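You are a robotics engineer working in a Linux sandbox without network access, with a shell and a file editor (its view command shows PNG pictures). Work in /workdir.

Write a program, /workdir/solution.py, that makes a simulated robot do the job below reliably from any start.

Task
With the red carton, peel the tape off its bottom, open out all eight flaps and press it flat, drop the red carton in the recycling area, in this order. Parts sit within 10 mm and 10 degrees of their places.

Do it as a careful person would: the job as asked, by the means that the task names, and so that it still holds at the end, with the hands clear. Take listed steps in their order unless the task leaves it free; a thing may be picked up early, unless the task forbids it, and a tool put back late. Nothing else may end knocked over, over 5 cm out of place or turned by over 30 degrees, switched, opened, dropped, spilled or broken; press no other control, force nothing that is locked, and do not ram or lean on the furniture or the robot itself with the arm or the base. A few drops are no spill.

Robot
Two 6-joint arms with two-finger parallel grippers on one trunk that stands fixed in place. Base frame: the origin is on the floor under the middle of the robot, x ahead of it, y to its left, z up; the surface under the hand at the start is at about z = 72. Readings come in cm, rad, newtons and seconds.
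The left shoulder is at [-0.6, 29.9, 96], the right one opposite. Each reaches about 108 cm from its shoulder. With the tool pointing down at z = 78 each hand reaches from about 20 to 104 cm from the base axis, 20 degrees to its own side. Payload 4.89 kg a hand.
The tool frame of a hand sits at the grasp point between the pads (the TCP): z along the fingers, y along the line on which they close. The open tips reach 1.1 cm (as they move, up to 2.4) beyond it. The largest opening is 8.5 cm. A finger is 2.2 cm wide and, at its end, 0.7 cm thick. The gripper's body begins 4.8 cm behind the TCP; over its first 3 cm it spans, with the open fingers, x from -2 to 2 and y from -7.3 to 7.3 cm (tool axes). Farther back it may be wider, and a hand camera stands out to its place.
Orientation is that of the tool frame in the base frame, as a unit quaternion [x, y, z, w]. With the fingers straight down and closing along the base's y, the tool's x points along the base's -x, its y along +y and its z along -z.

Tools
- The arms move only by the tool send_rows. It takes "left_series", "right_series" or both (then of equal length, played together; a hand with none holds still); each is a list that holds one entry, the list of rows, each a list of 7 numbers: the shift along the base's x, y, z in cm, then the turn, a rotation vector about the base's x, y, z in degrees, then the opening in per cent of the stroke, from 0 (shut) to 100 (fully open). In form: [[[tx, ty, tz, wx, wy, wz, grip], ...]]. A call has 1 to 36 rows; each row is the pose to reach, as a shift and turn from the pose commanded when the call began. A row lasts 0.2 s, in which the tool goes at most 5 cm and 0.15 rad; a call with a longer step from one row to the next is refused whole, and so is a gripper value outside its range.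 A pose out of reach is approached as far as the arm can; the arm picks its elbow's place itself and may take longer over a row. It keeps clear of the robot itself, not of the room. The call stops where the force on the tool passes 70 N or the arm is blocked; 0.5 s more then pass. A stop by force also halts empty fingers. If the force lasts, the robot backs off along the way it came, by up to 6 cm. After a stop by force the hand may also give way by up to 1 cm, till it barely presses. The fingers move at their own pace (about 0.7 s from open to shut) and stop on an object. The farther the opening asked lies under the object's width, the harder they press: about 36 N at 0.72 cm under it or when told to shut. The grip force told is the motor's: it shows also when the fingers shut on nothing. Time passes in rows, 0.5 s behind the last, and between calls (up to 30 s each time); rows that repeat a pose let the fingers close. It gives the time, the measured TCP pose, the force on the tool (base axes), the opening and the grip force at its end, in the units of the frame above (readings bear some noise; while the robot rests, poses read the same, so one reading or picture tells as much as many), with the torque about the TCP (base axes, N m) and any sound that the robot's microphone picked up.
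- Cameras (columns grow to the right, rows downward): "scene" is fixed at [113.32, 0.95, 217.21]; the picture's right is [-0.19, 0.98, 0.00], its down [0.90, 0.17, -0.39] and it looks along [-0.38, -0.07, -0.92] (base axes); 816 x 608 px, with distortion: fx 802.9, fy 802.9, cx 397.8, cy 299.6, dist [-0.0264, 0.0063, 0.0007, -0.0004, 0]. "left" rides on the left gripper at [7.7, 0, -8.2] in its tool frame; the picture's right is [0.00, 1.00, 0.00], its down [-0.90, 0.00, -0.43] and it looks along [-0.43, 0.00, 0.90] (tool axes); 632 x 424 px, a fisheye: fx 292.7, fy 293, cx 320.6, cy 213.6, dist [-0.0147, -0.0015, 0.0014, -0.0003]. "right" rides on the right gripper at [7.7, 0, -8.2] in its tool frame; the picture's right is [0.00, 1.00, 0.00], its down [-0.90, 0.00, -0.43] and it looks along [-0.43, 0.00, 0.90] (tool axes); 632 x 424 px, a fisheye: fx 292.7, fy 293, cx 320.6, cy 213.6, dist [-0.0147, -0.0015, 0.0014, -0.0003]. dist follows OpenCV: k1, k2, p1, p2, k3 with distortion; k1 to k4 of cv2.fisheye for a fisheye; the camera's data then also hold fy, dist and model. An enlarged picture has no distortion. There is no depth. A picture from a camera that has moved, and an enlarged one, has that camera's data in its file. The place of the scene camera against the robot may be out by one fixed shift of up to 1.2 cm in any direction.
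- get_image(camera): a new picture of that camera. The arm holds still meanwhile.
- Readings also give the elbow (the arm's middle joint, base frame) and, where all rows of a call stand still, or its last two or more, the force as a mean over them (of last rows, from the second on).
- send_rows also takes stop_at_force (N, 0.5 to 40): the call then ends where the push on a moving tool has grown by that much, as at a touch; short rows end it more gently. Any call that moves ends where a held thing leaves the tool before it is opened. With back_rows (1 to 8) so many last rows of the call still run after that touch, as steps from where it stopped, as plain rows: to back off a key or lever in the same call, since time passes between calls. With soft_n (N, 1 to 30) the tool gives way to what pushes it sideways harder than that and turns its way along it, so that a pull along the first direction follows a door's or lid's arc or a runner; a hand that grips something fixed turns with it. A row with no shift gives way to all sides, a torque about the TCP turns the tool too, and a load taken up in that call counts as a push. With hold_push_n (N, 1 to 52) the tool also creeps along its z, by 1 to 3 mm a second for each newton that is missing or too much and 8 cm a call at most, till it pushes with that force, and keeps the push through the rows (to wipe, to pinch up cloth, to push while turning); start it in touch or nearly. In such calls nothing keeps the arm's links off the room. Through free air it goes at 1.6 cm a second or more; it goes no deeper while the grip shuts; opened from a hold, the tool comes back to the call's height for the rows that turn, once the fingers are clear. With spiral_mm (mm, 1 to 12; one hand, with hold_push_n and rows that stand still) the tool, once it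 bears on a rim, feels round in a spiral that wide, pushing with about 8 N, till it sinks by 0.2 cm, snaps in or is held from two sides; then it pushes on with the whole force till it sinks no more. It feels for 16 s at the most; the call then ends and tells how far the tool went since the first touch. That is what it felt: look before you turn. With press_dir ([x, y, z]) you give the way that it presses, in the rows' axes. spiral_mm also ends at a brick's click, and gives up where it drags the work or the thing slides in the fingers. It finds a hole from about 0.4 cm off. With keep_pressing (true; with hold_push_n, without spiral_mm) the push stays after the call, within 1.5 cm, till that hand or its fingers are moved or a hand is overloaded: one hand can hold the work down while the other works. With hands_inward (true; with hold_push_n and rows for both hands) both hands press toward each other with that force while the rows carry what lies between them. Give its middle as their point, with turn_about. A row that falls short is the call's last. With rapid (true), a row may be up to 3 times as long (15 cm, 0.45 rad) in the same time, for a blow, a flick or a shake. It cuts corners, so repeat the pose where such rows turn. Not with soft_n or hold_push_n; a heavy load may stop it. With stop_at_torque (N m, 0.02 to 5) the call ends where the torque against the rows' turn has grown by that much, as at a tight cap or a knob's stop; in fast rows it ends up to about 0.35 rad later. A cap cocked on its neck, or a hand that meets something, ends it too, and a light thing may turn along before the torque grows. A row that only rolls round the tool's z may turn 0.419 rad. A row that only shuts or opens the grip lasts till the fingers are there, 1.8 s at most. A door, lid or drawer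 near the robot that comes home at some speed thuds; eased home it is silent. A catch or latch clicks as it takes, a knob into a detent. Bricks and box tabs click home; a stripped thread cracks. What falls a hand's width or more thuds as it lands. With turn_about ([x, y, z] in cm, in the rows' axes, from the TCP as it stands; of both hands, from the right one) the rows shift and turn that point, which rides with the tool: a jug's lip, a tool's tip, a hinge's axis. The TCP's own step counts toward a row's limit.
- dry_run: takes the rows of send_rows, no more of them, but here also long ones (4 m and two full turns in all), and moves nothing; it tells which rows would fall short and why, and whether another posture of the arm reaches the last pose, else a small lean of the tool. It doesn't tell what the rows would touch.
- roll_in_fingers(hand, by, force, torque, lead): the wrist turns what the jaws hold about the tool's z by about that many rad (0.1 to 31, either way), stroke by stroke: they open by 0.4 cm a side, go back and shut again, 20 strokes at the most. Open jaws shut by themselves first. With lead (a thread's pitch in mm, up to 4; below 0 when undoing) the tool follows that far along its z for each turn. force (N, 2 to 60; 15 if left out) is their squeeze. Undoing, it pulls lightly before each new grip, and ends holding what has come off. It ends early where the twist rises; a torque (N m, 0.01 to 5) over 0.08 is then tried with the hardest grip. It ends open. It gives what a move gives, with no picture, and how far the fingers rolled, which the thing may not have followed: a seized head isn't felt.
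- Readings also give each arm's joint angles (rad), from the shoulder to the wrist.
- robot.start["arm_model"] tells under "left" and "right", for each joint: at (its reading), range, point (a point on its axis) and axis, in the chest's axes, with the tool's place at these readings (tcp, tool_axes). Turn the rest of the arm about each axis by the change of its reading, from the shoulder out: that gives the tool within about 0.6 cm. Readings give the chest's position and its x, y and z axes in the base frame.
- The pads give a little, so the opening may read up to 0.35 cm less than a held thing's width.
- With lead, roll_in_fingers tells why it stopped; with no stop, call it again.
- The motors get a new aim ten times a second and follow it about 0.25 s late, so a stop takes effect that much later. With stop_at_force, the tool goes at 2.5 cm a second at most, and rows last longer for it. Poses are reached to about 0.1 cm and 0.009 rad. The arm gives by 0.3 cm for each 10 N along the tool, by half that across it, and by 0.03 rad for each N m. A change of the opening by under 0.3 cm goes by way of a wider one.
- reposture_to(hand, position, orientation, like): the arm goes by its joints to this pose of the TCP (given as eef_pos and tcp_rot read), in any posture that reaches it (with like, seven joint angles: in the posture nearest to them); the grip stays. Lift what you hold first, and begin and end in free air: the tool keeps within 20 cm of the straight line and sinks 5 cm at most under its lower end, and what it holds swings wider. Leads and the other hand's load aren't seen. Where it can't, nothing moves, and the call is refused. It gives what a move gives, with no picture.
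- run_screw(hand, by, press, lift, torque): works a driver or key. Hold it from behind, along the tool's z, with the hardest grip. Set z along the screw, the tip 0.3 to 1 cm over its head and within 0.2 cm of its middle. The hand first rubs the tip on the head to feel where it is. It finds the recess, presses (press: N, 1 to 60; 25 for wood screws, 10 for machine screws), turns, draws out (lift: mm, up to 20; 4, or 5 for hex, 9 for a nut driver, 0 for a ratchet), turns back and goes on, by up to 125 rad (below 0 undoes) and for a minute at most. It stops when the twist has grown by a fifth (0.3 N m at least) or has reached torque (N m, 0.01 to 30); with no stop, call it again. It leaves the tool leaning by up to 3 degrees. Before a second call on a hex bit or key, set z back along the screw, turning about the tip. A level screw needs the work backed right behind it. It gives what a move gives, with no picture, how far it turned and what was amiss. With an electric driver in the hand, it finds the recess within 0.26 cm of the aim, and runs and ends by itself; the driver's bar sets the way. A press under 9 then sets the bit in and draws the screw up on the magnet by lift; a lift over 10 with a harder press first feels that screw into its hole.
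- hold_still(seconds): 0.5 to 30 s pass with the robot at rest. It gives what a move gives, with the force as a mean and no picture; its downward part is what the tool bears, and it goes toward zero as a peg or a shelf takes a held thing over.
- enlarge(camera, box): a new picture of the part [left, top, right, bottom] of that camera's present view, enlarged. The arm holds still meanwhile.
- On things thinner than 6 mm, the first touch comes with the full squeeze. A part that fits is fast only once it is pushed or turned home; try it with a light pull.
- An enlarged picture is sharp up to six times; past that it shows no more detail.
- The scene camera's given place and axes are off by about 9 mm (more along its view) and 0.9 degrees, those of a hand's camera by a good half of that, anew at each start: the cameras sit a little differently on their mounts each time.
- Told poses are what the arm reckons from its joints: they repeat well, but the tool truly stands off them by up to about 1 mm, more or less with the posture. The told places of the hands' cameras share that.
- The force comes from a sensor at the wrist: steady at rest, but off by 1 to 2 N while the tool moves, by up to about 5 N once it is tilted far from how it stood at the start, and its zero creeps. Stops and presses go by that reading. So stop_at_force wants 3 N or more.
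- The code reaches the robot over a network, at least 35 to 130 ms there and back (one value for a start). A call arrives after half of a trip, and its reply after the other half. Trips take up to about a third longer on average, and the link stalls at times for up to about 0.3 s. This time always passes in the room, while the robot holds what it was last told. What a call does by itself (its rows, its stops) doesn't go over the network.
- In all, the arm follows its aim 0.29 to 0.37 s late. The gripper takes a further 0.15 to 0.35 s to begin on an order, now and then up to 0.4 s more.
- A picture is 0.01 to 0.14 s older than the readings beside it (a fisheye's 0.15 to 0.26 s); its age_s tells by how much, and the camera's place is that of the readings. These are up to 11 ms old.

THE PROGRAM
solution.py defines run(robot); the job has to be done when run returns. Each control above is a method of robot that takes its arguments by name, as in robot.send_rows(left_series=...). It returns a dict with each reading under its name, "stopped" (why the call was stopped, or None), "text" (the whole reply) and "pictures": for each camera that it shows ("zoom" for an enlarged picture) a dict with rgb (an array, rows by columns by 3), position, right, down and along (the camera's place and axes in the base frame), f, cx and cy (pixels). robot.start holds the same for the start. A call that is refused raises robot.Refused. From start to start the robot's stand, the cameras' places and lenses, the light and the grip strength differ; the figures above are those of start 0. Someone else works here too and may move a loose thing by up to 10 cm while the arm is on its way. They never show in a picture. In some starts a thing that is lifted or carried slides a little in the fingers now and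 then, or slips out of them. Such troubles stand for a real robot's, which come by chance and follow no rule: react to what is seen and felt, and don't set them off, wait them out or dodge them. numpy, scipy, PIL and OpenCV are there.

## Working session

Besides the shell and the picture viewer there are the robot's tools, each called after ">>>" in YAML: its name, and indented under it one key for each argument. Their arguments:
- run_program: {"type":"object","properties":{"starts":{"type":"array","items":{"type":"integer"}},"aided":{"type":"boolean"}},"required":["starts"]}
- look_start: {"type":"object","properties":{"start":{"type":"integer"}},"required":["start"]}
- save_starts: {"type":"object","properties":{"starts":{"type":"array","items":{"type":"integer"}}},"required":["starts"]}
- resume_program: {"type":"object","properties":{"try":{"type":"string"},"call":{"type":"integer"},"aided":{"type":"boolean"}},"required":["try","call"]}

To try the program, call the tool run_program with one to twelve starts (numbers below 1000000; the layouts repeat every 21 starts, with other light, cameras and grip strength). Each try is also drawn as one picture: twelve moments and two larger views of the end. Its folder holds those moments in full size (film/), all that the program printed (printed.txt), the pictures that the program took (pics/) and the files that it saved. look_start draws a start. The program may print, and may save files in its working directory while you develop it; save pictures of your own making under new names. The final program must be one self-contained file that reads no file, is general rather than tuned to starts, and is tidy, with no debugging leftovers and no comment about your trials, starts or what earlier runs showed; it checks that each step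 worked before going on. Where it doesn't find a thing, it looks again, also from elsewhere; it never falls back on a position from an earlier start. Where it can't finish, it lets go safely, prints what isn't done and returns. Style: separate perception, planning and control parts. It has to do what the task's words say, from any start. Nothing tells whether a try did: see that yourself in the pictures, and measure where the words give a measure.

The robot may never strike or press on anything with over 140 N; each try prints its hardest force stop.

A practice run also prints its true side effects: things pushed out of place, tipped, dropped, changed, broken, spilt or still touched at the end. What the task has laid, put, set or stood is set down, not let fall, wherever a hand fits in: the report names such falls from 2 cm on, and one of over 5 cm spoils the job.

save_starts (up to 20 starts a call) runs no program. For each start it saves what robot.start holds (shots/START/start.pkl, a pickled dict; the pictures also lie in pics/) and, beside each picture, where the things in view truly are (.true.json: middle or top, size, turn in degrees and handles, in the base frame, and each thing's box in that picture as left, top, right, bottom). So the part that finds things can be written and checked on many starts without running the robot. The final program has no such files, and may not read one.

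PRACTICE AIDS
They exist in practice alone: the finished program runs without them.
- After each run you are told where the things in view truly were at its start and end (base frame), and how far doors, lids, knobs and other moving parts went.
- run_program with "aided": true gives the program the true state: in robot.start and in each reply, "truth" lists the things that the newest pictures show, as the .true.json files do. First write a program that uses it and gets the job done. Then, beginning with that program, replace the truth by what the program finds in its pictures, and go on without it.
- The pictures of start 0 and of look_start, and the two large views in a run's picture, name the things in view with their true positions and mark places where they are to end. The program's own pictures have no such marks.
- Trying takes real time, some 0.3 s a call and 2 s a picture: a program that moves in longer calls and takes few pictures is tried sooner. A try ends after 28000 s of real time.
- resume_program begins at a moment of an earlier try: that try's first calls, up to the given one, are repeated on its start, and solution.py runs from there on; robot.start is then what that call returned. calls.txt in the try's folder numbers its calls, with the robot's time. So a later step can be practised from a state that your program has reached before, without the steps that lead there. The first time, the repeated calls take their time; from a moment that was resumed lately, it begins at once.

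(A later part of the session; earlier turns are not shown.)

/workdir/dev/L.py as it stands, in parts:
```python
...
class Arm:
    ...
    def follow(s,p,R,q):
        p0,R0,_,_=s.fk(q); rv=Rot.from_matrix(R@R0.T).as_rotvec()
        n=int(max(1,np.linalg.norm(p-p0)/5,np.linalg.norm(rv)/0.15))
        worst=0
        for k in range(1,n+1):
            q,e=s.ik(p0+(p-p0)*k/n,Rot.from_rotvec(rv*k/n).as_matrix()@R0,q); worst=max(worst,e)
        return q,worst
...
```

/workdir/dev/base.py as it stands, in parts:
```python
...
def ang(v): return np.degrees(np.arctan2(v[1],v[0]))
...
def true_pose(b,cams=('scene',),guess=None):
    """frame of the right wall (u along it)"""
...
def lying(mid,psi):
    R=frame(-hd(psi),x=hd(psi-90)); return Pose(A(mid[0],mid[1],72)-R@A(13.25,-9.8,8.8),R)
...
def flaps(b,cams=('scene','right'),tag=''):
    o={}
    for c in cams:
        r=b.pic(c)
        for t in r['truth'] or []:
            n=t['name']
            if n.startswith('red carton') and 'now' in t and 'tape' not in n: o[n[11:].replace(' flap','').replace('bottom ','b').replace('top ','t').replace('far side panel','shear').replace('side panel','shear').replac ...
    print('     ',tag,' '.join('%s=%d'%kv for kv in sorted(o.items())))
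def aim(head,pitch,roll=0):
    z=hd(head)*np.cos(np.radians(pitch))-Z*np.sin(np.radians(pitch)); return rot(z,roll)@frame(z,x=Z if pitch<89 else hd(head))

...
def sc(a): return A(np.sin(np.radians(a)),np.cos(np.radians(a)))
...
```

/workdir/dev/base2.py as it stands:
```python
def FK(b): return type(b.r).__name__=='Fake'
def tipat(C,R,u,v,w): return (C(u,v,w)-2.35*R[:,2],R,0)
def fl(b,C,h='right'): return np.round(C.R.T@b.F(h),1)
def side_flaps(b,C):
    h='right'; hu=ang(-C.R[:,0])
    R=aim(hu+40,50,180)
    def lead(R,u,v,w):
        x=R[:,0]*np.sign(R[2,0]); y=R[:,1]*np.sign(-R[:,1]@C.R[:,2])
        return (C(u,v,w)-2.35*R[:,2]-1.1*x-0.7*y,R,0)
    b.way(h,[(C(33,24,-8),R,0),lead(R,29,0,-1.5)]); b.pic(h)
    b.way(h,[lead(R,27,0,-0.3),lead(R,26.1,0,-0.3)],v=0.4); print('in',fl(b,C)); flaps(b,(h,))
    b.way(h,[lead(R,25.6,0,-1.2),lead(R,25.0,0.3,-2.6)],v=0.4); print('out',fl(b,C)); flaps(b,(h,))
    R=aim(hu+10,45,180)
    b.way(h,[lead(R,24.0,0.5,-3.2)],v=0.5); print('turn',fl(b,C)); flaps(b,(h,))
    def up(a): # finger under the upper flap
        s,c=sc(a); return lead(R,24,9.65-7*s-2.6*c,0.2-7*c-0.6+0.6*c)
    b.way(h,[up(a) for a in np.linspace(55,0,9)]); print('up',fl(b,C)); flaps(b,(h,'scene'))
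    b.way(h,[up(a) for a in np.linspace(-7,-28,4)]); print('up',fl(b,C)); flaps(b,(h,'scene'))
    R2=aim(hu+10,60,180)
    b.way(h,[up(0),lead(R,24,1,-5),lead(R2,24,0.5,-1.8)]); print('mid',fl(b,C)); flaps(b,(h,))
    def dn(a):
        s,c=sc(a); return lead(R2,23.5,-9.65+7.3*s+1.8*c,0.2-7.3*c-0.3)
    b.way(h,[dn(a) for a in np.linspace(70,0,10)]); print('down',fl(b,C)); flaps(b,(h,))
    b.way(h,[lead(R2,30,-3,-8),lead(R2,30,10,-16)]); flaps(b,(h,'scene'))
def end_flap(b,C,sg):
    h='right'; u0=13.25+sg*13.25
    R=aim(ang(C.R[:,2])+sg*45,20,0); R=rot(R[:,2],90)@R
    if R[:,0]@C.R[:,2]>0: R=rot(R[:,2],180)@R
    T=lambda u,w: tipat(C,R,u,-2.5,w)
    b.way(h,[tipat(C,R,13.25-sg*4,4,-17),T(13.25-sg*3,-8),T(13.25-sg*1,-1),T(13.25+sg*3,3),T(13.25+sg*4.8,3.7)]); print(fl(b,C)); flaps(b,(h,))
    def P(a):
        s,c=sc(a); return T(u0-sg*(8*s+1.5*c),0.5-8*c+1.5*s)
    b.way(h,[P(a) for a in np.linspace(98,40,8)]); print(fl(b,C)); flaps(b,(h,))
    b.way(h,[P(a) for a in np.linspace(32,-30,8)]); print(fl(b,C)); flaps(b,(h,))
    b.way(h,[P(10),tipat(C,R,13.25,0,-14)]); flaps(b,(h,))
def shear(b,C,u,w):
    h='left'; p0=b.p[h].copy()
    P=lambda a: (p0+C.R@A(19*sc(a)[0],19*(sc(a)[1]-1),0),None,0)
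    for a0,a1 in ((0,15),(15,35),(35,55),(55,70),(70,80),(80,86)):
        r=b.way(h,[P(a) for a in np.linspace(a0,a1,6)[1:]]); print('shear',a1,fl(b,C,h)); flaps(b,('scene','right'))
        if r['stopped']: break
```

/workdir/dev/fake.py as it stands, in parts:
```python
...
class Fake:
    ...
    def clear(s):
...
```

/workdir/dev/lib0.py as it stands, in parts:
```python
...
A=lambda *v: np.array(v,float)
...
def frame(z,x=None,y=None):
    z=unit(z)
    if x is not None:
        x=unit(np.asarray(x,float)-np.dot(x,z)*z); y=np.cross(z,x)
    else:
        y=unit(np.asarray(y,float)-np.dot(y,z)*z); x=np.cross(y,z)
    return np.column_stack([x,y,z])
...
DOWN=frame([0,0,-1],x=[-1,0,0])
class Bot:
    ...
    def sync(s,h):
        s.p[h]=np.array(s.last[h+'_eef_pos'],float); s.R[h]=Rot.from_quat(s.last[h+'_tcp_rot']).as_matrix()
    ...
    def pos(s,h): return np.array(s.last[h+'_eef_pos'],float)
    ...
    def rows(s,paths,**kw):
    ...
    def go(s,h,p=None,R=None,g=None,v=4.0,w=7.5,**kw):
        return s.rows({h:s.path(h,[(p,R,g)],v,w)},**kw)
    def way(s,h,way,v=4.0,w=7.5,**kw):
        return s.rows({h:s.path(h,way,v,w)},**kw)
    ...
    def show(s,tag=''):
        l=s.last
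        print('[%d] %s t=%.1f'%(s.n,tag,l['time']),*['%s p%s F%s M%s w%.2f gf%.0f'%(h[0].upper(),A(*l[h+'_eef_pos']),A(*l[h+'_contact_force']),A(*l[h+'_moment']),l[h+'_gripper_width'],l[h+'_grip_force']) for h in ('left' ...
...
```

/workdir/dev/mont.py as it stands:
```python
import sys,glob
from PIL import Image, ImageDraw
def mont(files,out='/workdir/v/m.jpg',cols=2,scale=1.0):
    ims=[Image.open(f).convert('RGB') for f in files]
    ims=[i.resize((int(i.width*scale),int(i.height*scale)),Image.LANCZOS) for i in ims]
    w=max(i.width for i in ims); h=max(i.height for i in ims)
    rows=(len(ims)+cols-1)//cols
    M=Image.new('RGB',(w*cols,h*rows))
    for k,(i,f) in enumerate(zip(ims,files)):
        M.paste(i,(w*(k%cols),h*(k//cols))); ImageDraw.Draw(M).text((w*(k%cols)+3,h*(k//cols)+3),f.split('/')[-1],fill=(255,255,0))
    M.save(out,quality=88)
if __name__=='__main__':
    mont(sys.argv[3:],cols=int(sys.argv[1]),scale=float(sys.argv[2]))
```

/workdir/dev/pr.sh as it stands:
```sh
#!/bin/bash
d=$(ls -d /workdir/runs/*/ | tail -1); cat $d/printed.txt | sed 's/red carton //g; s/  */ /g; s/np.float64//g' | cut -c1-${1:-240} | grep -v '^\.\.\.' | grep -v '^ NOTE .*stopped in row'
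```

```bash
cd /workdir/dev; cat > srch3.py <<'EOF'
from fake import *
exec(open('base.py').read()); exec(open('base2.py').read())
import itertools
F=Fake(0,False)
def test(h,poses,q0=None):
    F.q={k:F.arm[k].q0.copy() for k in F.arm}
    F.q['left'],_=F.arm['left'].follow(A(40,45,120),DOWN,F.q['left'])
    worst={}; E=0; S=9; Q=[]
    for p,R in poses:
        F.q[h],e=F.arm[h].follow(p,R,F.q[h]); E=max(E,e); S=min(S,abs(np.sin(F.q[h][4]))); Q.append(np.degrees(F.q[h]))
        for a,v in F.clear().items():
            if a[0]==h[0] and a!='arms': worst[a]=min(worst.get(a,(999,'')),v)
    Q=np.array(Q)
    return 'e%.2f s%.2f q3<%.0f q6[%.0f %.0f] '%(E,S,Q[:,2].max(),Q[:,5].min(),Q[:,5].max())+' '.join('%s=%.0f(%s)'%(a,*v) for a,v in worst.items() if v[0]<7)
if __name__=='__main__':
  for mid,psi in (((65,-20),-118),((69,-17),-118),((65,-20),-105),((69,-17),-105)):
    C=lying(mid,psi)
    for sg in (-1,1):
      for hh,pitch in ((30,38),(20,40)):
        R=aim(ang(C.R[:,2])+sg*hh,pitch,180); u0=13.25+sg*13.25
        P=[(C(13.25,12,-14),aim(ang(C.R[:,2]),80,180))]+[tipat(C,R,*x)[:2] for x in ((13.25,-4,-6),(13.25+sg*4,-6,2.5),(u0-sg*6,-5,-5),(u0+sg*3,-4,-7))]
        print(mid,psi,sg,hh,pitch,test('right',P))
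EOF
python3 srch3.py
```

```text
(65, -20) -118 -1 30 38 e0.00 s0.73 q3<145 q6[-81 -32] rtab=2(cam) rself=5(fore/w3)
(65, -20) -118 -1 20 40 e0.00 s0.69 q3<143 q6[-81 -46] rtab=2(cam) rself=6(fore/w3)
(65, -20) -118 1 30 38 e0.00 s0.67 q3<141 q6[-134 -81] rtab=2(cam) rself=7(fore/w3)
(65, -20) -118 1 20 40 e0.00 s0.66 q3<148 q6[-122 -81] rtab=2(cam) rself=7(fore/w3)
(69, -17) -118 -1 30 38 e0.00 s0.76 q3<138 q6[-76 -28] rtab=2(cam) rself=5(fore/w3)
(69, -17) -118 -1 20 40 e0.00 s0.71 q3<136 q6[-76 -41] rtab=2(cam) rself=6(fore/w3)
(69, -17) -118 1 30 38 e0.00 s0.65 q3<136 q6[-126 -76] rtab=2(cam) rself=7(fore/w3)
(69, -17) -118 1 20 40 e0.00 s0.65 q3<142 q6[-113 -76] rtab=2(cam) rself=7(fore/w3)
(65, -20) -105 -1 30 38 e0.00 s0.65 q3<138 q6[-94 -49] rtab=2(cam) rself=6(fore/w3)
(65, -20) -105 -1 20 40 e0.00 s0.65 q3<133 q6[-94 -64] rtab=2(cam) rself=6(fore/w3)
(65, -20) -105 1 30 38 e0.00 s0.74 q3<127 q6[-147 -94] rtab=2(cam) rself=7(fore/w3)
(65, -20) -105 1 20 40 e0.00 s0.71 q3<134 q6[-139 -94] rtab=2(cam) rself=7(fore/w3)
(69, -17) -105 -1 30 38 e0.00 s0.68 q3<131 q6[-90 -43] rtab=2(cam) rself=6(fore/w3) rbox=5(fing)
(69, -17) -105 -1 20 40 e0.00 s0.66 q3<127 q6[-90 -58] rtab=2(cam) rself=7(fore/w3) rbox=4(body)
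(69, -17) -105 1 30 38 e0.00 s0.72 q3<122 q6[-142 -90] rtab=2(cam) rself=7(fore/w3)
(69, -17) -105 1 20 40 e0.00 s0.69 q3<129 q6[-132 -90] rtab=2(cam) rself=7(fore/w3)
```

```bash
cd /workdir/dev; python3 - <<'EOF'
s=open('base2.py').read()
a=s.index('def end_flap'); e=s.index('def shear')
s=s[:a]+'''def end_flap(b,C,sg):
    h='right'; u0=13.25+sg*13.25
    R=aim(ang(C.R[:,2])+sg*30,38,180)
    T=lambda u,w,v=-5.5: tipat(C,R,u,v,w)
    b.way(h,[T(13.25-sg*3,-11,0),T(13.25-sg*2,-6,-4),T(13.25,-1),T(13.25+sg*2.2,2.6),T(13.25+sg*3.2,2.6)]); print(fl(b,C)); flaps(b,(h,))
    def P(a):
        s,c=sc(a); return T(u0-sg*(np.interp(a,[40,90],[7.8,9.2])*s+1.2*c),0.5-7.8*c+2*s,np.interp(a,[40,90],[-3.5,-5.5]))
    b.way(h,[P(a) for a in np.linspace(90,40,8)],v=1); print(fl(b,C)); flaps(b,(h,))
    b.way(h,[P(a) for a in np.linspace(32,-30,8)]); print(fl(b,C)); flaps(b,(h,))
    b.way(h,[P(10),T(13.25,-11,0)]); flaps(b,(h,))
'''+s[e:]
s=s.replace("b.way(h,[lead(R2,30,-3,-8),lead(R2,30,10,-16)])","b.way(h,[lead(R2,29,-3,-8),lead(R2,28,6,-14)])")
open('base2.py','w').write(s)
EOF
cat > x.py <<'EOF'
def FAKE_AT():
    C=lying((65.18,-20.2),-118.1); return {'left':(C(18,9.8,8.5)+2.4*Z,frame(-Z,x=-C.R[:,2])),'right':(A(50,-55,105),DOWN)}
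def run(robot):
    b=Bot(robot)
    C=true_pose(b,guess=lying((65.18,-20.2),-118.1))
    b.rows({'left':[(b.p['left'],b.R['left'],0)]*6},hold_push_n=14,keep_pressing=True); b.sync('left'); b.show('press')
    side_flaps(b,C); print('CALL',b.n)
    b.go('right',C(15,8,-16),aim(ang(C.R[:,2])-20,60,180))
    end_flap(b,C,-1); print('CALL',b.n); end_flap(b,C,1); print('CALL',b.n)
    b.go('right',C(18,20,-22),aim(ang(C.R[:,2]),60,180)); true_pose(b)
    shear(b,C,18,8.5); print('CALL',b.n)
    b.go('left',b.p['left']+15*Z); flaps(b,('scene','left','right'))
    print('.'*2500)
EOF
cat lib0.py base.py base2.py x.py > ../solution.py; python3 fake.py 0 | grep -i call | cut -c1-200; sed -n 50,57p ../runs/013_start0/calls.txt
```

```text
     call 1 l q[ 38  48  51  99  90 100] err0.000 dq0.00 s1.00
     call 2 r q[  9  26 156 222  88  -2] err0.000 dq0.25 s0.97 rself=6(fore/w3)
     call 3 r q[  7  26 152 218  87  -4] err0.000 dq0.01 s1.00 rself=6(fore/w3)
     call 4 r q[  2  25 154 219  84  -8] err0.000 dq0.01 s0.99 rself=6(fore/w3)
     call 5 r q[ 19  29 146 214 115  28] err0.000 dq0.13 s0.90 rself=6(fore/w3)
     call 6 r q[ 14  11 151 202 112  24] err0.000 dq0.08 s0.91
     call 7 r q[ 15   3 148 191 113  25] err0.000 dq0.05 s0.92
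     call 8 r q[ 15  17 141 183 106  30] err0.000 dq0.30 s0.92
     call 9 r q[  8  35 148 210 103  23] err0.000 dq0.12 s0.96
     call 10 r q[  1 -12 157 174  99  17] err0.000 dq0.20 s0.97
CALL 22
     call 11 r q[-32  -1 139 147  61 -72] err0.000 dq0.22 s0.88
  !! call 12 r q[-14  47 132 221  56 -32] err0.000 dq0.35 s0.68 rtab=2(cam) rself=4(fore/w3)
  !! call 13 r q[-24  41 133 210  49 -43] err0.000 dq0.02 s0.76 rtab=2(cam) rself=5(fore/w3)
     call 14 r q[-29  43 122 197  47 -47] err0.000 dq0.03 s0.72 rtab=4(cam) rself=5(fore/w3)
     call 15 r q[-36  29 151 206  43 -57] err0.000 dq0.09 s0.68 rtab=4(cam) rself=6(fore/w3)
CALL 31
  !! call 16 r q[ -18   35  116  128   42 -120] err0.000 dq0.29 s0.62 rtab=2(cam)
  !! call 17 r q[ -25   26  126  122   45 -129] err0.000 dq0.02 s0.67 rtab=2(cam)
     call 18 r q[ -29   18  140  125   47 -134] err0.000 dq0.03 s0.72 rtab=4(cam)
     call 19 r q[ -33   26  115  104   50 -138] err0.000 dq0.08 s0.73 rtab=4(cam)
CALL 39
     call 20 r q[ -43  -17  125  100   61 -107] err0.000 dq0.13 s0.77
     call 21 l q[ 39  41  65 106  90 101] err0.000 dq0.05 s1.00
     call 22 l q[ 40  35  79 114  90 102] err0.000 dq0.06 s1.00
     call 23 l q[ 41  33  91 124  90 103] err0.000 dq0.04 s1.00
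     call 24 l q[ 41  34  97 131  90 103] err0.000 dq0.02 s1.00
     call 25 l q[ 41  36  99 135  90 103] err0.000 dq0.02 s1.00
     call 26 l q[ 41  38 100 138  90 103] err0.000 dq0.01 s1.00
CALL 58
     call 27 l q[ 41  25  94 119  90 103] err0.000 dq0.09 s1.00
50 88.0 s send_rows
51 90.1 s send_rows
52 91.4 s send_rows
53 94.9 s send_rows
54 95.0 s get_image
55 95.1 s get_image
56 99.0 s send_rows
57 99.1 s get_image
```

>>> resume_program:
  try: "013_start0"
  call: 55
  aided: true

```text
start 0: the program ran to its end; ended at 152 s after 52 calls; force stops 1, the hardest at 77 N; side effects: none; picture: runs/016_start0/film.png
truly, at the start (base frame, cm): red carton middle [59.0, -21.0, 80.8], turned -87.0 degrees; recycling area top [88.5, 12.0, 72.0], turned -90.0 degrees; red carton top right flap middle [72.5, -26.3, 92.4], turned to 51.2 degrees (shut 90.0, open 0.0); red carton top front flap middle [55.2, -21.2, 91.9], turned to -53.3 degrees (shut 90.0, open 0.0); green-marked carton top front flap middle [88.3, -43.9, 95.6], turned to -1.0 degrees (shut 90.0, open 0.0); red carton top left flap middle [71.9, -12.9, 93.7], turned to 27.4 degrees (shut 90.0, open 0.0); red carton side panel middle [72.7, -30.0, 80.8], turned to -0.0 degrees (shut 0.0, open 88.0); foil-lined carton top front flap middle [88.4, -60.5, 90.6], turned to -35.0 degrees (shut 90.0, open 0.0); green-marked carton middle [88.3, -43.9, 82.2], turned -93.0 degrees
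truly, at the end (base frame, cm): red carton middle [69.1, -21.6, 81.8], turned 151.0 degrees; recycling area top [88.5, 12.0, 72.0], turned -90.0 degrees; red carton far side panel middle [57.7, -15.3, 91.4], turned to -0.9 degrees (shut 0.0, open 88.0); red carton bottom left flap middle [51.3, -26.9, 90.3], turned to 13.6 degrees (shut 90.0, open 0.0); red carton top left flap middle [63.9, -4.0, 89.2], turned to 27.8 degrees (shut 90.0, open 0.0); red carton bottom back flap middle [46.3, -17.9, 81.7], turned to 96.4 degrees (shut 90.0, open 0.0); red carton end panel middle [45.9, -8.9, 81.8], turned to 0.9 degrees (shut 0.0, open 88.0); red carton bottom front flap middle [61.0, -26.5, 81.9], turned to 90.1 degrees (shut 90.0, open 0.0); red carton top back flap middle [49.8, 3.2, 81.8], turned to -29.8 degrees (shut 90.0, open 0.0); red carton bottom right flap middle [51.1, -26.6, 73.9], turned to 21.5 degrees (shut 90.0, open 0.0); red carton top right flap middle [63.2, -4.6, 75.5], turned to 45.0 degrees (shut 90.0, open 0.0); red carton top front flap middle [77.9, -13.7, 81.7], turned to -53.0 degrees (shut 90.0, open 0.0); red carton side panel middle [57.4, -15.1, 72.1], turned to -0.9 degrees (shut 0.0, open 88.0); red carton tape length middle [63.1, -68.6, 74.4], turned to -45.5 degrees (shut 0.0, open 165.0); red carton tape length middle [63.9, -68.5, 74.4], turned to 156.0 degrees (shut 0.0, open 165.0); red carton tape length middle [61.6, -71.8, 74.4], turned to 9.9 degrees (shut 0.0, open 165.0)
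truly, parts that move: red carton top right flap turns from 90 (shut) to 0 (open) degrees: 51.2 at the start, 45 to 52 on the way, 45 at the end; red carton top front flap turns from 90 (shut) to 0 (open) degrees: -53.3 at the start, -54.3 to -52.6 on the way, -53 at the end; green-marked carton top front flap turns from 90 (shut) to 0 (open) degrees: -1 at the start, -1 to -1 on the way, -1 at the end; red carton top left flap turns from 90 (shut) to 0 (open) degrees: 27.4 at the start, -90.2 to 27.8 on the way, 27.8 at the end; red carton side panel turns from 0 (shut) to 88 (open) degrees: -0 at the start, -1 to 1 on the way, -0.9 at the end; foil-lined carton top front flap turns from 90 (shut) to 0 (open) degrees: -35 at the start, -35 to -35 on the way, -35 at the end; red carton far side panel turns from 0 (shut) to 88 (open) degrees: 0 at the start, -1 to 1 on the way, -0.9 at the end; red carton top back flap turns from 90 (shut) to 0 (open) degrees: -28.7 at the start, -30.1 to -28.7 on the way, -29.8 at the end
.................................................................................................................................................................................................................................................................................................................................................................................................................................................................................................................................................................................................................................................................................................................................................................................................................................................................................................................................................................................................................................................................................................................................................................................................................................................................................................................................................................................................................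..................................................................................................................................................................................................................................................................................................................................................................................................................................................................................................................................................................................................................................................................................................................................................................................................................................................................................................................................................................................................................................................................................................................................................................................
```

```bash
cd /workdir/dev; ./pr.sh
```

```text
 bottom_back=90 bottom_front=90 bottom_left=84 bottom_right=83 end_panel=0 far_side_panel=-0 c[76.9, -26.4, 81.8] yaw154.0 tilt90 side_panel=-0 tape_length=-46 tape_length=10 tape_length=156 top_back=-29 top_front=-53 top_left=23 top_right=
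 pose [ 72.8 -34.18 81.8 ] u [-0.89 0.46 -0. ] w [0.46 0.89 0. ] mid [ 65.07 -20.28 81.75] psi -117.3
[2] press t=97.1 L p[ 60.61 -18.23 93.95] F[-4.1 -4.7 14.4] M[-0.17 -0.14 0.01] w0.00 gf26 R p[ 49.92 -54.99 104.93] F[-0.1 -0.2 -0.5] M[ 0.05 -0.01 0. ] w0.00 gf28
in [ 1.2 -1.6 -1.4]
 bback=90 bfront=90 bleft=84 bright=84 shear=0 tback=-29 tfront=-53 tleft=24 tright=48
out [ 6.3 -1.3 -0.3]
 bback=90 bfront=90 bleft=70 bright=77 shear=0 tback=-29 tfront=-53 tleft=25 tright=48
turn [ 5.4 -1.1 -3.6]
 bback=90 bfront=90 bleft=69 bright=77 shear=1 tback=-29 tfront=-53 tleft=25 tright=48
up [ 1.5 -2.1 -0.1]
 bback=90 bfront=90 bleft=18 bright=77 shear=1 tback=-29 tfront=-53 tleft=26 tright=48
up [ 1.1 -2.3 -0.2]
 bback=90 bfront=90 bleft=-17 bright=77 shear=1 tback=-29 tfront=-53 tleft=26 tright=48
mid [-0.6 -0.6 -3.5]
 bback=90 bfront=90 bleft=12 bright=83 shear=1 tback=-29 tfront=-53 tleft=26 tright=48
down [ 0. -0.2 0.1]
 bback=90 bfront=90 bleft=13 bright=8 shear=1 tback=-30 tfront=-53 tleft=27 tright=46
 bback=90 bfront=90 bleft=13 bright=16 shear=1 tback=-30 tfront=-53 tleft=27 tright=46
CALL 23
[ 0.8 -2.1 -4.1]
 bback=90 bfront=90 bleft=4 bright=16 shear=-1 tback=-30 tfront=-53 tleft=28 tright=46
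[ 0.8 -2.3 -1.8]
 bback=90 bfront=90 bleft=12 bright=16 shear=1 tback=-30 tfront=-53 tleft=28 tright=46
[ 0.7 -1.3 -1.8]
 bback=90 bfront=90 bleft=12 bright=16 shear=1 tback=-30 tleft=28 tright=46
 bback=90 bfront=90 bleft=12 bright=17 shear=1 tback=-30 tfront=-53 tleft=28 tright=46
CALL 32
[-6.7 -5.2 -3.8]
 bback=97 bfront=90 bleft=4 bright=17 shear=1 tback=-30 tfront=-53 tleft=28 tright=46
[-0.4 -1.1 -2.3]
 bback=96 bfront=90 bleft=12 bright=18 shear=-1 tback=-30 tfront=-53 tleft=28 tright=45
[-0.2 -1.7 -2.7]
 bback=96 bfront=90 bleft=12 bright=18 shear=-1 tback=-30 tfront=-53 tleft=28 tright=45
 bback=96 bfront=90 bleft=12 bright=18 shear=-1 tback=-30 tfront=-53 tleft=28 tright=45
CALL 40
 bottom_back=96 bottom_front=90 bottom_left=12 bottom_right=18 end_panel=1 far_side_panel=-1 c[77.0, -25.6, 81.8] yaw152.0 tilt90 side_panel=-1 tape_length=-46 tape_length=156 top_back=-30 top_front=-53 top_left=28 top_right=45
 pose [ 72.59 -33.25 81.8 ] u [-0.88 0.48 -0. ] w [0.48 0.88 0. ] mid [ 65.17 -19.18 81.75] psi -118.6
shear 15 [-9. 24.3 -1. ]
 bback=96 bfront=90 bleft=12 bright=18 shear=1 tback=-30 tfront=-53 tleft=28 tright=45
STOPPED stopped in row 5 (left hand): the force on the tool passed its limit at 77 N (the readings are from after the stop); the commanded pose is now the measured one
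shear 35 [ 1.6 2.8 -0.3]
 bback=96 bfront=90 bleft=14 bright=22 shear=-1 tback=-30 tfront=-53 tleft=28 tright=45
CALL 48
 NOTE ['stops so far: 1, the hardest at 77 N']
 bback=96 bfront=90 bleft=14 bright=22 shear=-1 tback=-30 tfront=-53 tleft=28 tright=45
```

```bash
cd /workdir/dev; P=../runs/016_start0/pics; ls $P/*_right.png | xargs -n1 basename | tr '\n' ' '; python3 mont.py 3 0.75 $(ls $P/*_right.png | sed -n '1p;3p;10p;11p;13p;14p')
```

```text
070_right.png 076_right.png 078_right.png 080_right.png 083_right.png 085_right.png 088_right.png 091_right.png 093_right.png 096_right.png 100_right.png 103_right.png 105_right.png 107_right.png 110_right.png 112_right.png 114_right.png 117_right.png 122_right.png 125_right.png 129_right.png 
```

View /workdir/v/m.jpg

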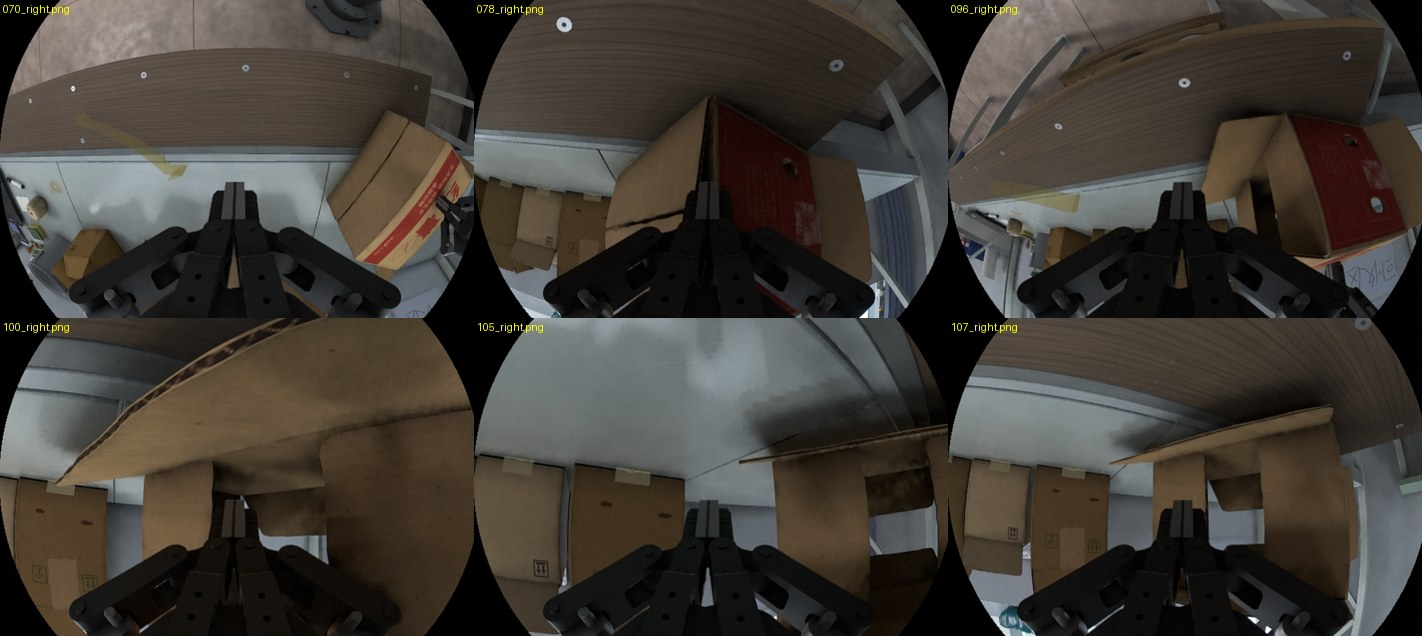

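```bash
cd /workdir/dev; python3 - <<'EOF'
s=open('base2.py').read()
a=s.index('def end_flap'); e=s.index('def shear')
s=s[:a]+'''def end_flap(b,C,sg):
    h='right'; u0=13.25+sg*13.25
    R=aim(ang(C.R[:,2])+sg*35,36,180); y=R[:,1]*np.sign(R[:,1]@C.R[:,2])
    T=lambda u,w,v=-4: (C(u,v,w)-1.1*R[:,2]-4.25*y,R,100)
    b.way(h,[T(13.25-sg*5,-9,0),T(13.25-sg*3,-4,-3),T(13.25+sg*1.2,2.8),T(13.25+sg*4.6,2.6)]); print(fl(b,C)); flaps(b,(h,))
    def P(a):
        s,c=sc(a); return T(u0-sg*(7.8*s+0.6*c),0.5-7.8*c+0.6*s,np.interp(a,[40,90],[-2.5,-4]))
    b.way(h,[P(a) for a in np.linspace(95,40,8)],v=1); print(fl(b,C)); flaps(b,(h,))
    b.way(h,[P(a) for a in np.linspace(32,-35,8)]); print(fl(b,C)); flaps(b,(h,))
    b.way(h,[P(10),T(13.25,-10,0)]); flaps(b,(h,))
'''+s[e:]
s=s.replace("r=b.way(h,[P(a) for a in np.linspace(a0,a1,6)[1:]]);","r=b.way(h,[P(a) for a in np.linspace(a0,a1,6)[1:]],stop_at_force=25);")
open('base2.py','w').write(s)
EOF
cat > x.py <<'EOF'
def FAKE_AT():
    C=lying((65.18,-20.2),-118.1); return {'left':(C(18,9.8,8.5)+2.4*Z,frame(-Z,x=-C.R[:,2])),'right':(C(28,8,-15),aim(-18,60,180))}
def run(robot):
    b=Bot(robot)
    C=true_pose(b,guess=lying((65.18,-20.2),-118.1))
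    b.go('right',C(15,8,-16),aim(ang(C.R[:,2])-20,60,180))
    end_flap(b,C,-1); print('CALL',b.n); end_flap(b,C,1); print('CALL',b.n)
    b.go('right',C(18,20,-22),aim(ang(C.R[:,2]),60,180)); true_pose(b)
    shear(b,C,18,8.5); print('CALL',b.n)
    b.go('left',b.p['left']+15*Z); flaps(b,('scene','left','right'))
    print('.'*2500)
EOF
cat lib0.py base.py base2.py x.py > ../solution.py; python3 fake.py 0 | grep -i '!!' | cut -c1-200; sed -n 75,80p ../runs/016_start0/calls.txt
```

```text
  !! call 2 r q[-16  48 127 220  56 -29] err0.000 dq0.41 s0.70 rtab=3(cam) rself=4(fore/w3)
  !! call 3 r q[-27  44 130 212  49 -39] err0.000 dq0.01 s0.75 rtab=3(cam) rself=5(fore/w3)
  !! call 6 r q[ -18   31  121  122   43 -128] err0.000 dq0.27 s0.59 rtab=3(cam) rself=6(fore/w3)
  !! call 7 r q[ -27   23  130  115   48 -139] err0.000 dq0.02 s0.68 rtab=3(cam)
75 116.4 s get_image
76 118.3 s send_rows
77 118.3 s get_image
78 118.4 s get_image
79 120.8 s send_rows
80 123.8 s send_rows
```

>>> resume_program:
  try: "016_start0"
  call: 78
  aided: true

```text
start 0: the program ran to its end; ended at 166 s after 42 calls; force stops 0; side effects: none; picture: runs/017_start0/film.png
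truly, at the start (base frame, cm): red carton middle [59.0, -21.0, 80.8], turned -87.0 degrees; recycling area top [88.5, 12.0, 72.0], turned -90.0 degrees; red carton top right flap middle [72.5, -26.3, 92.4], turned to 51.2 degrees (shut 90.0, open 0.0); red carton top front flap middle [55.2, -21.2, 91.9], turned to -53.3 degrees (shut 90.0, open 0.0); green-marked carton top front flap middle [88.3, -43.9, 95.6], turned to -1.0 degrees (shut 90.0, open 0.0); red carton top left flap middle [71.9, -12.9, 93.7], turned to 27.4 degrees (shut 90.0, open 0.0); red carton side panel middle [72.7, -30.0, 80.8], turned to -0.0 degrees (shut 0.0, open 88.0); foil-lined carton top front flap middle [88.4, -60.5, 90.6], turned to -35.0 degrees (shut 90.0, open 0.0); green-marked carton middle [88.3, -43.9, 82.2], turned -93.0 degrees
truly, at the end (base frame, cm): red carton middle [70.2, -20.0, 72.7], turned -19.0 degrees; recycling area top [88.5, 12.0, 72.0], turned -90.0 degrees; red carton end panel middle [45.4, -11.6, 72.4], turned to -88.5 degrees (shut 0.0, open 88.0); red carton far side panel middle [48.9, -12.7, 72.9], turned to 88.5 degrees (shut 0.0, open 88.0); red carton top left flap middle [53.2, 0.0, 73.6], turned to -7.7 degrees (shut 90.0, open 0.0); red carton bottom left flap middle [44.5, -25.3, 72.9], turned to 0.1 degrees (shut 90.0, open 0.0); red carton side panel middle [66.8, -18.9, 72.1], turned to 88.5 degrees (shut 0.0, open 88.0); red carton top right flap middle [71.2, -6.3, 73.0], turned to 10.6 degrees (shut 90.0, open 0.0); red carton bottom right flap middle [62.5, -31.5, 72.2], turned to 0.1 degrees (shut 90.0, open 0.0); red carton top front flap middle [74.1, -9.2, 76.2], turned to -47.5 degrees (shut 90.0, open 0.0); red carton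 bottom front flap middle [66.0, -32.4, 72.7], turned to -0.1 degrees (shut 90.0, open 0.0); red carton tape length middle [63.1, -68.6, 74.4], turned to -45.5 degrees (shut 0.0, open 165.0); red carton tape length middle [63.9, -68.5, 74.4], turned to 156.0 degrees (shut 0.0, open 165.0); green-marked carton top front flap middle [88.3, -43.9, 95.6], turned to -1.0 degrees (shut 90.0, open 0.0); red carton tape length middle [61.6, -71.8, 74.4], turned to 9.9 degrees (shut 0.0, open 165.0); foil-lined carton top front flap middle [88.4, -60.5, 90.6], turned to -35.0 degrees (shut 90.0, open 0.0)
truly, parts that move: red carton top right flap turns from 90 (shut) to 0 (open) degrees: 51.2 at the start, 10.6 to 51.2 on the way, 10.6 at the end; red carton top front flap turns from 90 (shut) to 0 (open) degrees: -53.3 at the start, -53.3 to -47.5 on the way, -47.5 at the end; green-marked carton top front flap turns from 90 (shut) to 0 (open) degrees: -1 at the start, -1 to -1 on the way, -1 at the end; red carton top left flap turns from 90 (shut) to 0 (open) degrees: 27.4 at the start, -7.7 to 27.7 on the way, -7.7 at the end; red carton side panel turns from 0 (shut) to 88 (open) degrees: -0 at the start, -0.2 to 88.5 on the way, 88.5 at the end; foil-lined carton top front flap turns from 90 (shut) to 0 (open) degrees: -35 at the start, -35 to -35 on the way, -35 at the end; red carton far side panel turns from 0 (shut) to 88 (open) degrees: -0.2 at the start, -0.2 to 88.5 on the way, 88.5 at the end; red carton bottom left flap turns from 90 (shut) to 0 (open) degrees: 83.6 at the start, -17.3 to 83.7 on the way, 0.1 at the end
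................................................................................................................................................................................................................................................................................................................................................................................................................................................................................................................................................................................................................................................................................................................................................................................................................................................................................................................................................................................................................................................................................................................................................................................................................................................................................................................................................................................................................................................................................................................................................................................................................................................................................................................................................................................................................................................................................................................................................................................................................................................................................................................................................................................................................................................................................................................................................................................................................................................................................................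...................................................................................................
```

```bash
cd /workdir/dev; ./pr.sh
```

```text
 bottom_back=90 bottom_front=90 bottom_left=13 bottom_right=16 end_panel=-1 far_side_panel=1 c[78.6, -24.3, 81.8] yaw-22.0 tilt90 side_panel=1 top_back=-30 top_front=-53 top_left=27 top_right=46
 pose [ 75.23 -32.46 81.8 ] u [-0.92 0.39 -0. ] w [0.39 0.92 0. ] mid [ 66.47 -19.19 81.75] psi -113.0
[ 1. -2.2 -2.3]
 bback=92 bfront=90 bleft=2 bright=16 shear=-1 tback=-30 tfront=-53 tleft=27 tright=46
[ 1. -2. -1.4]
 bback=92 bfront=42 bleft=2 bright=0 shear=1 tback=-30 tleft=28 tright=46
[ 0.8 -1.5 -2.1]
 bfront=-33 bleft=12 bright=4 shear=-1 tback=-30 tleft=28
 bback=92 bfront=-5 bleft=12 bright=4 shear=1 tback=-30 tfront=-53 tleft=28 tright=46
CALL 10
[-0.4 -1.2 -2.1]
 bback=92 bleft=0 bright=6 shear=1 tback=-30 tfront=-53 tleft=28 tright=46
[-0.1 -1.2 -2. ]
 bback=44 bleft=1 bright=2 shear=1 tback=-30 tfront=-53 tleft=28 tright=46
[-0.5 -0.9 -2.8]
 bback=-34 bleft=12 bright=3 shear=1 tback=-30 tfront=-53 tleft=28 tright=45
 bback=-5 bfront=-3 bleft=12 bright=4 shear=1 tback=-30 tfront=-53 tleft=28 tright=45
CALL 18
 bottom_back=-5 bottom_front=-3 bottom_left=12 bottom_right=4 end_panel=-1 far_side_panel=1 c[78.4, -24.4, 81.8] yaw-23.0 tilt90 side_panel=1 tape_length=-46 tape_length=156 top_back=-30 top_front=-53 top_left=28 top_right=45
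 pose [ 75.03 -32.56 81.8 ] u [-0.92 0.39 -0. ] w [0.39 0.92 0. ] mid [ 66.27 -19.29 81.75] psi -113.0
shear 15 [ 4.4 13.8 -0.9]
 bback=-5 bfront=-2 bleft=12 bright=4 shear=16 tback=-30 tfront=-53 tleft=28 tright=45
shear 35 [0.5 0.4 0.9]
 bback=0 bfront=0 bleft=0 bright=0 shear=88 tback=-37 tfront=-48 tleft=-8 tright=11
shear 55 [ 0.4 0.6 -0.5]
 bfront=0 bleft=0 bright=0 shear=88 tfront=-48 tleft=-8 tright=11
shear 70 [0.8 1.3 0.5]
 bfront=0 bleft=0 bright=0 shear=88 tfront=-48 tleft=-8 tright=11
shear 80 [ 1.3 -0.4 -0.3]
 bfront=0 bleft=0 bright=0 shear=88 tfront=-48 tleft=-8 tright=11
shear 86 [0.3 0.8 0.6]
 bfront=0 bleft=0 bright=0 shear=88 tfront=-48 tleft=-8 tright=11
CALL 38
 bfront=0 bleft=0 bright=0 shear=88 tfront=-48 tleft=-8 tright=11
```

```bash
cd /workdir/runs/017_start0; cat calls.txt | tail -24 | tr '\n' ';'
```

```text
97 147.2 s send_rows;98 147.2 s get_image;99 150.0 s send_rows;100 150.1 s get_image;101 150.2 s get_image;102 153.5 s send_rows;103 153.6 s get_image;104 153.7 s get_image;105 157.1 s send_rows;106 157.2 s get_image;107 157.3 s get_image;108 160.0 s send_rows;109 160.1 s get_image;110 160.2 s get_image;111 162.2 s send_rows;112 162.3 s get_image;113 162.4 s get_image;114 164.2 s send_rows;115 164.3 s get_image;116 164.4 s get_image;117 165.9 s send_rows;118 165.9 s get_image;119 166.0 s get_image;120 166.1 s get_image;
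```

View /workdir/runs/017_start0/film.png

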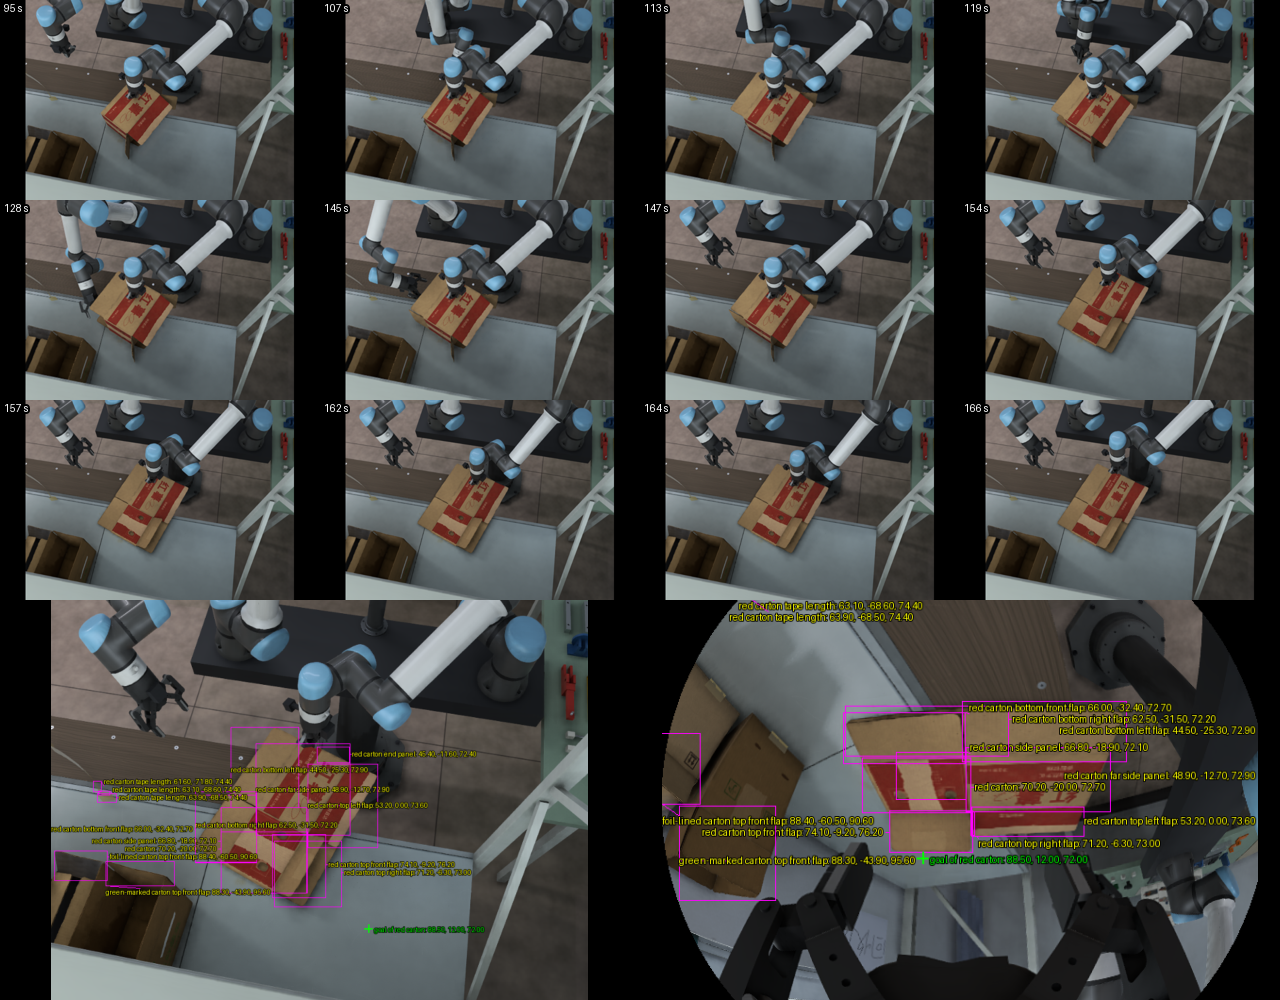

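```bash
cd /workdir/dev; cat >> base2.py <<'EOF'
def wait(b,t):
    if not FK(b): b.r.hold_still(seconds=t)
def push(b,h,C,u,w,f,n=8):
    b.go(h,C(u,-9.8+1.2,w)+2.4*Z)
    b.rows({h:[(b.p[h],b.R[h],0)]*n},hold_push_n=f); b.sync(h); print('push',u,w,b.F(h),b.pos(h)[2]-2.4-72)
EOF
cat > x.py <<'EOF'
def FAKE_AT():
    C=lying((65.18,-20.2),-118.1); return {'left':(C(37,6,8.5)+2.4*Z,frame(-Z,x=-C.R[:,2])),'right':(C(18,20,-22),aim(62,60,180))}
def run(robot):
    b=Bot(robot)
    C=true_pose(b,guess=lying((66.8,-18.9),-109))
    b.go('left',[42,15,112],DOWN)
    h='right'; R=frame(-Z,x=-C.R[:,2]); T=lambda u,hh,w:(C(u,-9.8+hh,w)+2.4*Z,R,0)
    b.way(h,[T(10,16,12),T(10,7,16)]+[T(10,1.2+6.5*sc(a)[0],17.1+6.5*sc(a)[1]-1.1) for a in (70,55,40,25,10)]); flaps(b)
    push(b,h,C,10,23.5,5); flaps(b)
    b.go(h,b.p[h]+8*Z,v=0.5); flaps(b,tag='released'); wait(b,10); flaps(b,tag='10 s')
    push(b,h,C,10,23.5,30,15); flaps(b)
    b.go(h,b.p[h]+8*Z,v=0.5); flaps(b,tag='released'); wait(b,10); flaps(b,tag='10 s')
    b.go(h,*T(3,5,8)); push(b,h,C,3,8,30,25); flaps(b); wait(b,10); flaps(b,tag='10 s pressed')
    b.go(h,b.p[h]+12*Z); flaps(b,('scene','left','right'),tag='released')
    print('.'*2500)
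EOF
cat lib0.py base.py base2.py x.py > ../solution.py; python3 fake.py 0 | grep -i '!!' | cut -c1-200
```

```text
(no output)
```

>>> resume_program:
  try: "017_start0"
  call: 117
  aided: true

```text
start 0: the program ran to its end; ended at 233 s after 37 calls; force stops 0; side effects: none; picture: runs/018_start0/film.png
truly, at the start (base frame, cm): red carton middle [59.0, -21.0, 80.8], turned -87.0 degrees; recycling area top [88.5, 12.0, 72.0], turned -90.0 degrees; red carton top right flap middle [72.5, -26.3, 92.4], turned to 51.2 degrees (shut 90.0, open 0.0); red carton top front flap middle [55.2, -21.2, 91.9], turned to -53.3 degrees (shut 90.0, open 0.0); green-marked carton top front flap middle [88.3, -43.9, 95.6], turned to -1.0 degrees (shut 90.0, open 0.0); red carton top left flap middle [71.9, -12.9, 93.7], turned to 27.4 degrees (shut 90.0, open 0.0); red carton side panel middle [72.7, -30.0, 80.8], turned to -0.0 degrees (shut 0.0, open 88.0); foil-lined carton top front flap middle [88.4, -60.5, 90.6], turned to -35.0 degrees (shut 90.0, open 0.0); green-marked carton middle [88.3, -43.9, 82.2], turned -93.0 degrees
truly, at the end (base frame, cm): red carton middle [70.3, -20.0, 72.7], turned -19.0 degrees; recycling area top [88.5, 12.0, 72.0], turned -90.0 degrees; red carton side panel middle [66.9, -18.8, 72.1], turned to 88.5 degrees (shut 0.0, open 88.0); red carton bottom front flap middle [66.1, -32.4, 72.8], turned to -0.7 degrees (shut 90.0, open 0.0); red carton top front flap middle [74.6, -7.7, 72.8], turned to -1.1 degrees (shut 90.0, open 0.0); red carton bottom right flap middle [62.6, -31.5, 72.2], turned to 0.7 degrees (shut 90.0, open 0.0); red carton top right flap middle [71.3, -6.2, 72.2], turned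 to 0.2 degrees (shut 90.0, open 0.0); green-marked carton middle [88.3, -43.9, 82.2], turned -93.0 degrees; green-marked carton top front flap middle [88.3, -43.9, 95.6], turned to -1.0 degrees (shut 90.0, open 0.0); green-marked carton tape length middle [88.1, -43.9, 72.9], turned to -90.2 degrees (shut 0.0, open 165.0); green-marked carton far side panel middle [101.3, -36.9, 82.2], turned to 0.0 degrees (shut 0.0, open 88.0); green-marked carton bottom front flap middle [92.2, -44.2, 72.5], turned to 89.8 degrees (shut 90.0, open 0.0); green-marked carton top left flap middle [101.3, -37.1, 96.0], turned to 3.0 degrees (shut 90.0, open 0.0); red carton far side panel middle [49.0, -12.7, 72.9], turned to 88.5 degrees (shut 0.0, open 88.0); red carton bottom left flap middle [44.6, -25.3, 72.9], turned to 0.1 degrees (shut 90.0, open 0.0); red carton top left flap middle [53.3, 0.0, 72.7], turned to 2.8 degrees (shut 90.0, open 0.0)
truly, parts that move: red carton top right flap turns from 90 (shut) to 0 (open) degrees: 51.2 at the start, -0.1 to 51.2 on the way, 0.2 at the end; red carton top front flap turns from 90 (shut) to 0 (open) degrees: -53.3 at the start, -53.3 to 0.3 on the way, -1.1 at the end; green-marked carton top front flap turns from 90 (shut) to 0 (open) degrees: -1 at the start, -1 to -1 on the way, -1 at the end; red carton top left flap turns from 90 (shut) to 0 (open) degrees: 27.4 at the start, -7.7 to 27.7 on the way, 2.8 at the end; red carton side panel turns from 0 (shut) to 88 (open) degrees: -0 at the start, -0 to 88.5 on the way, 88.5 at the end; foil-lined carton top front flap turns from 90 (shut) to 0 (open) degrees: -35 at the start, -35 to -35 on the way, -35 at the end; red carton far side panel turns from 0 (shut) to 88 (open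) degrees: 0.9 at the start, 0.7 to 88.5 on the way, 88.5 at the end; red carton bottom left flap turns from 90 (shut) to 0 (open) degrees: 13 at the start, -0.5 to 13.1 on the way, 0.1 at the end
...........................................................................................................................................................................................................................................................................................................................................................................................................................................................................................................................................................................................................................................................................................................................................................................................................................................................................................................................................................................................................................................................................................................................................................................................................................................................................................................................................................................................................................................................................................................................................................................................................................................................................................................................................................................................................................................................................................................................................................................................................................................................................................................................................................................................................................................................................................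........................................................................................................................................................................................................................................................................................................
```

```bash
cd /workdir/dev; ./pr.sh
```

```text
 bottom_back=-0 bottom_front=-0 bottom_left=0 bottom_right=0 end_panel=-88 far_side_panel=88 c[70.2, -20.0, 72.7] yaw-19.0 tilt90 side_panel=88 tape_length=-46 tape_length=156 top_back=-37 top_front=-48 top_left=-8 top_right=11
 pose [ 76.39 -31.55 81.8 ] u [-0.94 0.33 -0. ] w [0.33 0.94 0. ] mid [ 66.77 -18.89 81.75] psi -109.2
 bback=0 bfront=0 bleft=0 bright=0 shear=-88 tback=-37 tfront=-13 tleft=-8 tright=11
push 10 23.5 [-1.7 -0.6 6. ] 0.789999999999992
 bfront=0 bleft=0 bright=0 shear=-88 tfront=0 tleft=3 tright=0
 released bfront=0 bleft=0 bright=0 shear=-88 tfront=0 tleft=3 tright=0
 10 s bfront=0 bleft=0 bright=0 shear=-88 tfront=0 tleft=3 tright=0
push 10 23.5 [-8.5 -3.7 28.3] 0.7199999999999989
 bfront=0 bleft=0 bright=0 shear=-88 tfront=0 tleft=3 tright=0
 released bfront=0 bleft=0 bright=0 shear=-88 tfront=0 tleft=3 tright=0
 10 s bfront=0 bleft=0 bright=0 shear=-88 tfront=0 tleft=3 tright=0
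push 3 8 [-9.3 -1.2 28.7] 0.5899999999999892
 bfront=0 bleft=0 bright=1 shear=88 tfront=-1 tleft=3 tright=0
 10 s pressed bfront=-1 bleft=0 bright=1 shear=88 tfront=-1 tright=0
 released bfront=-1 bleft=0 bright=1 shear=88 tfront=-1 tleft=3 tright=0
```

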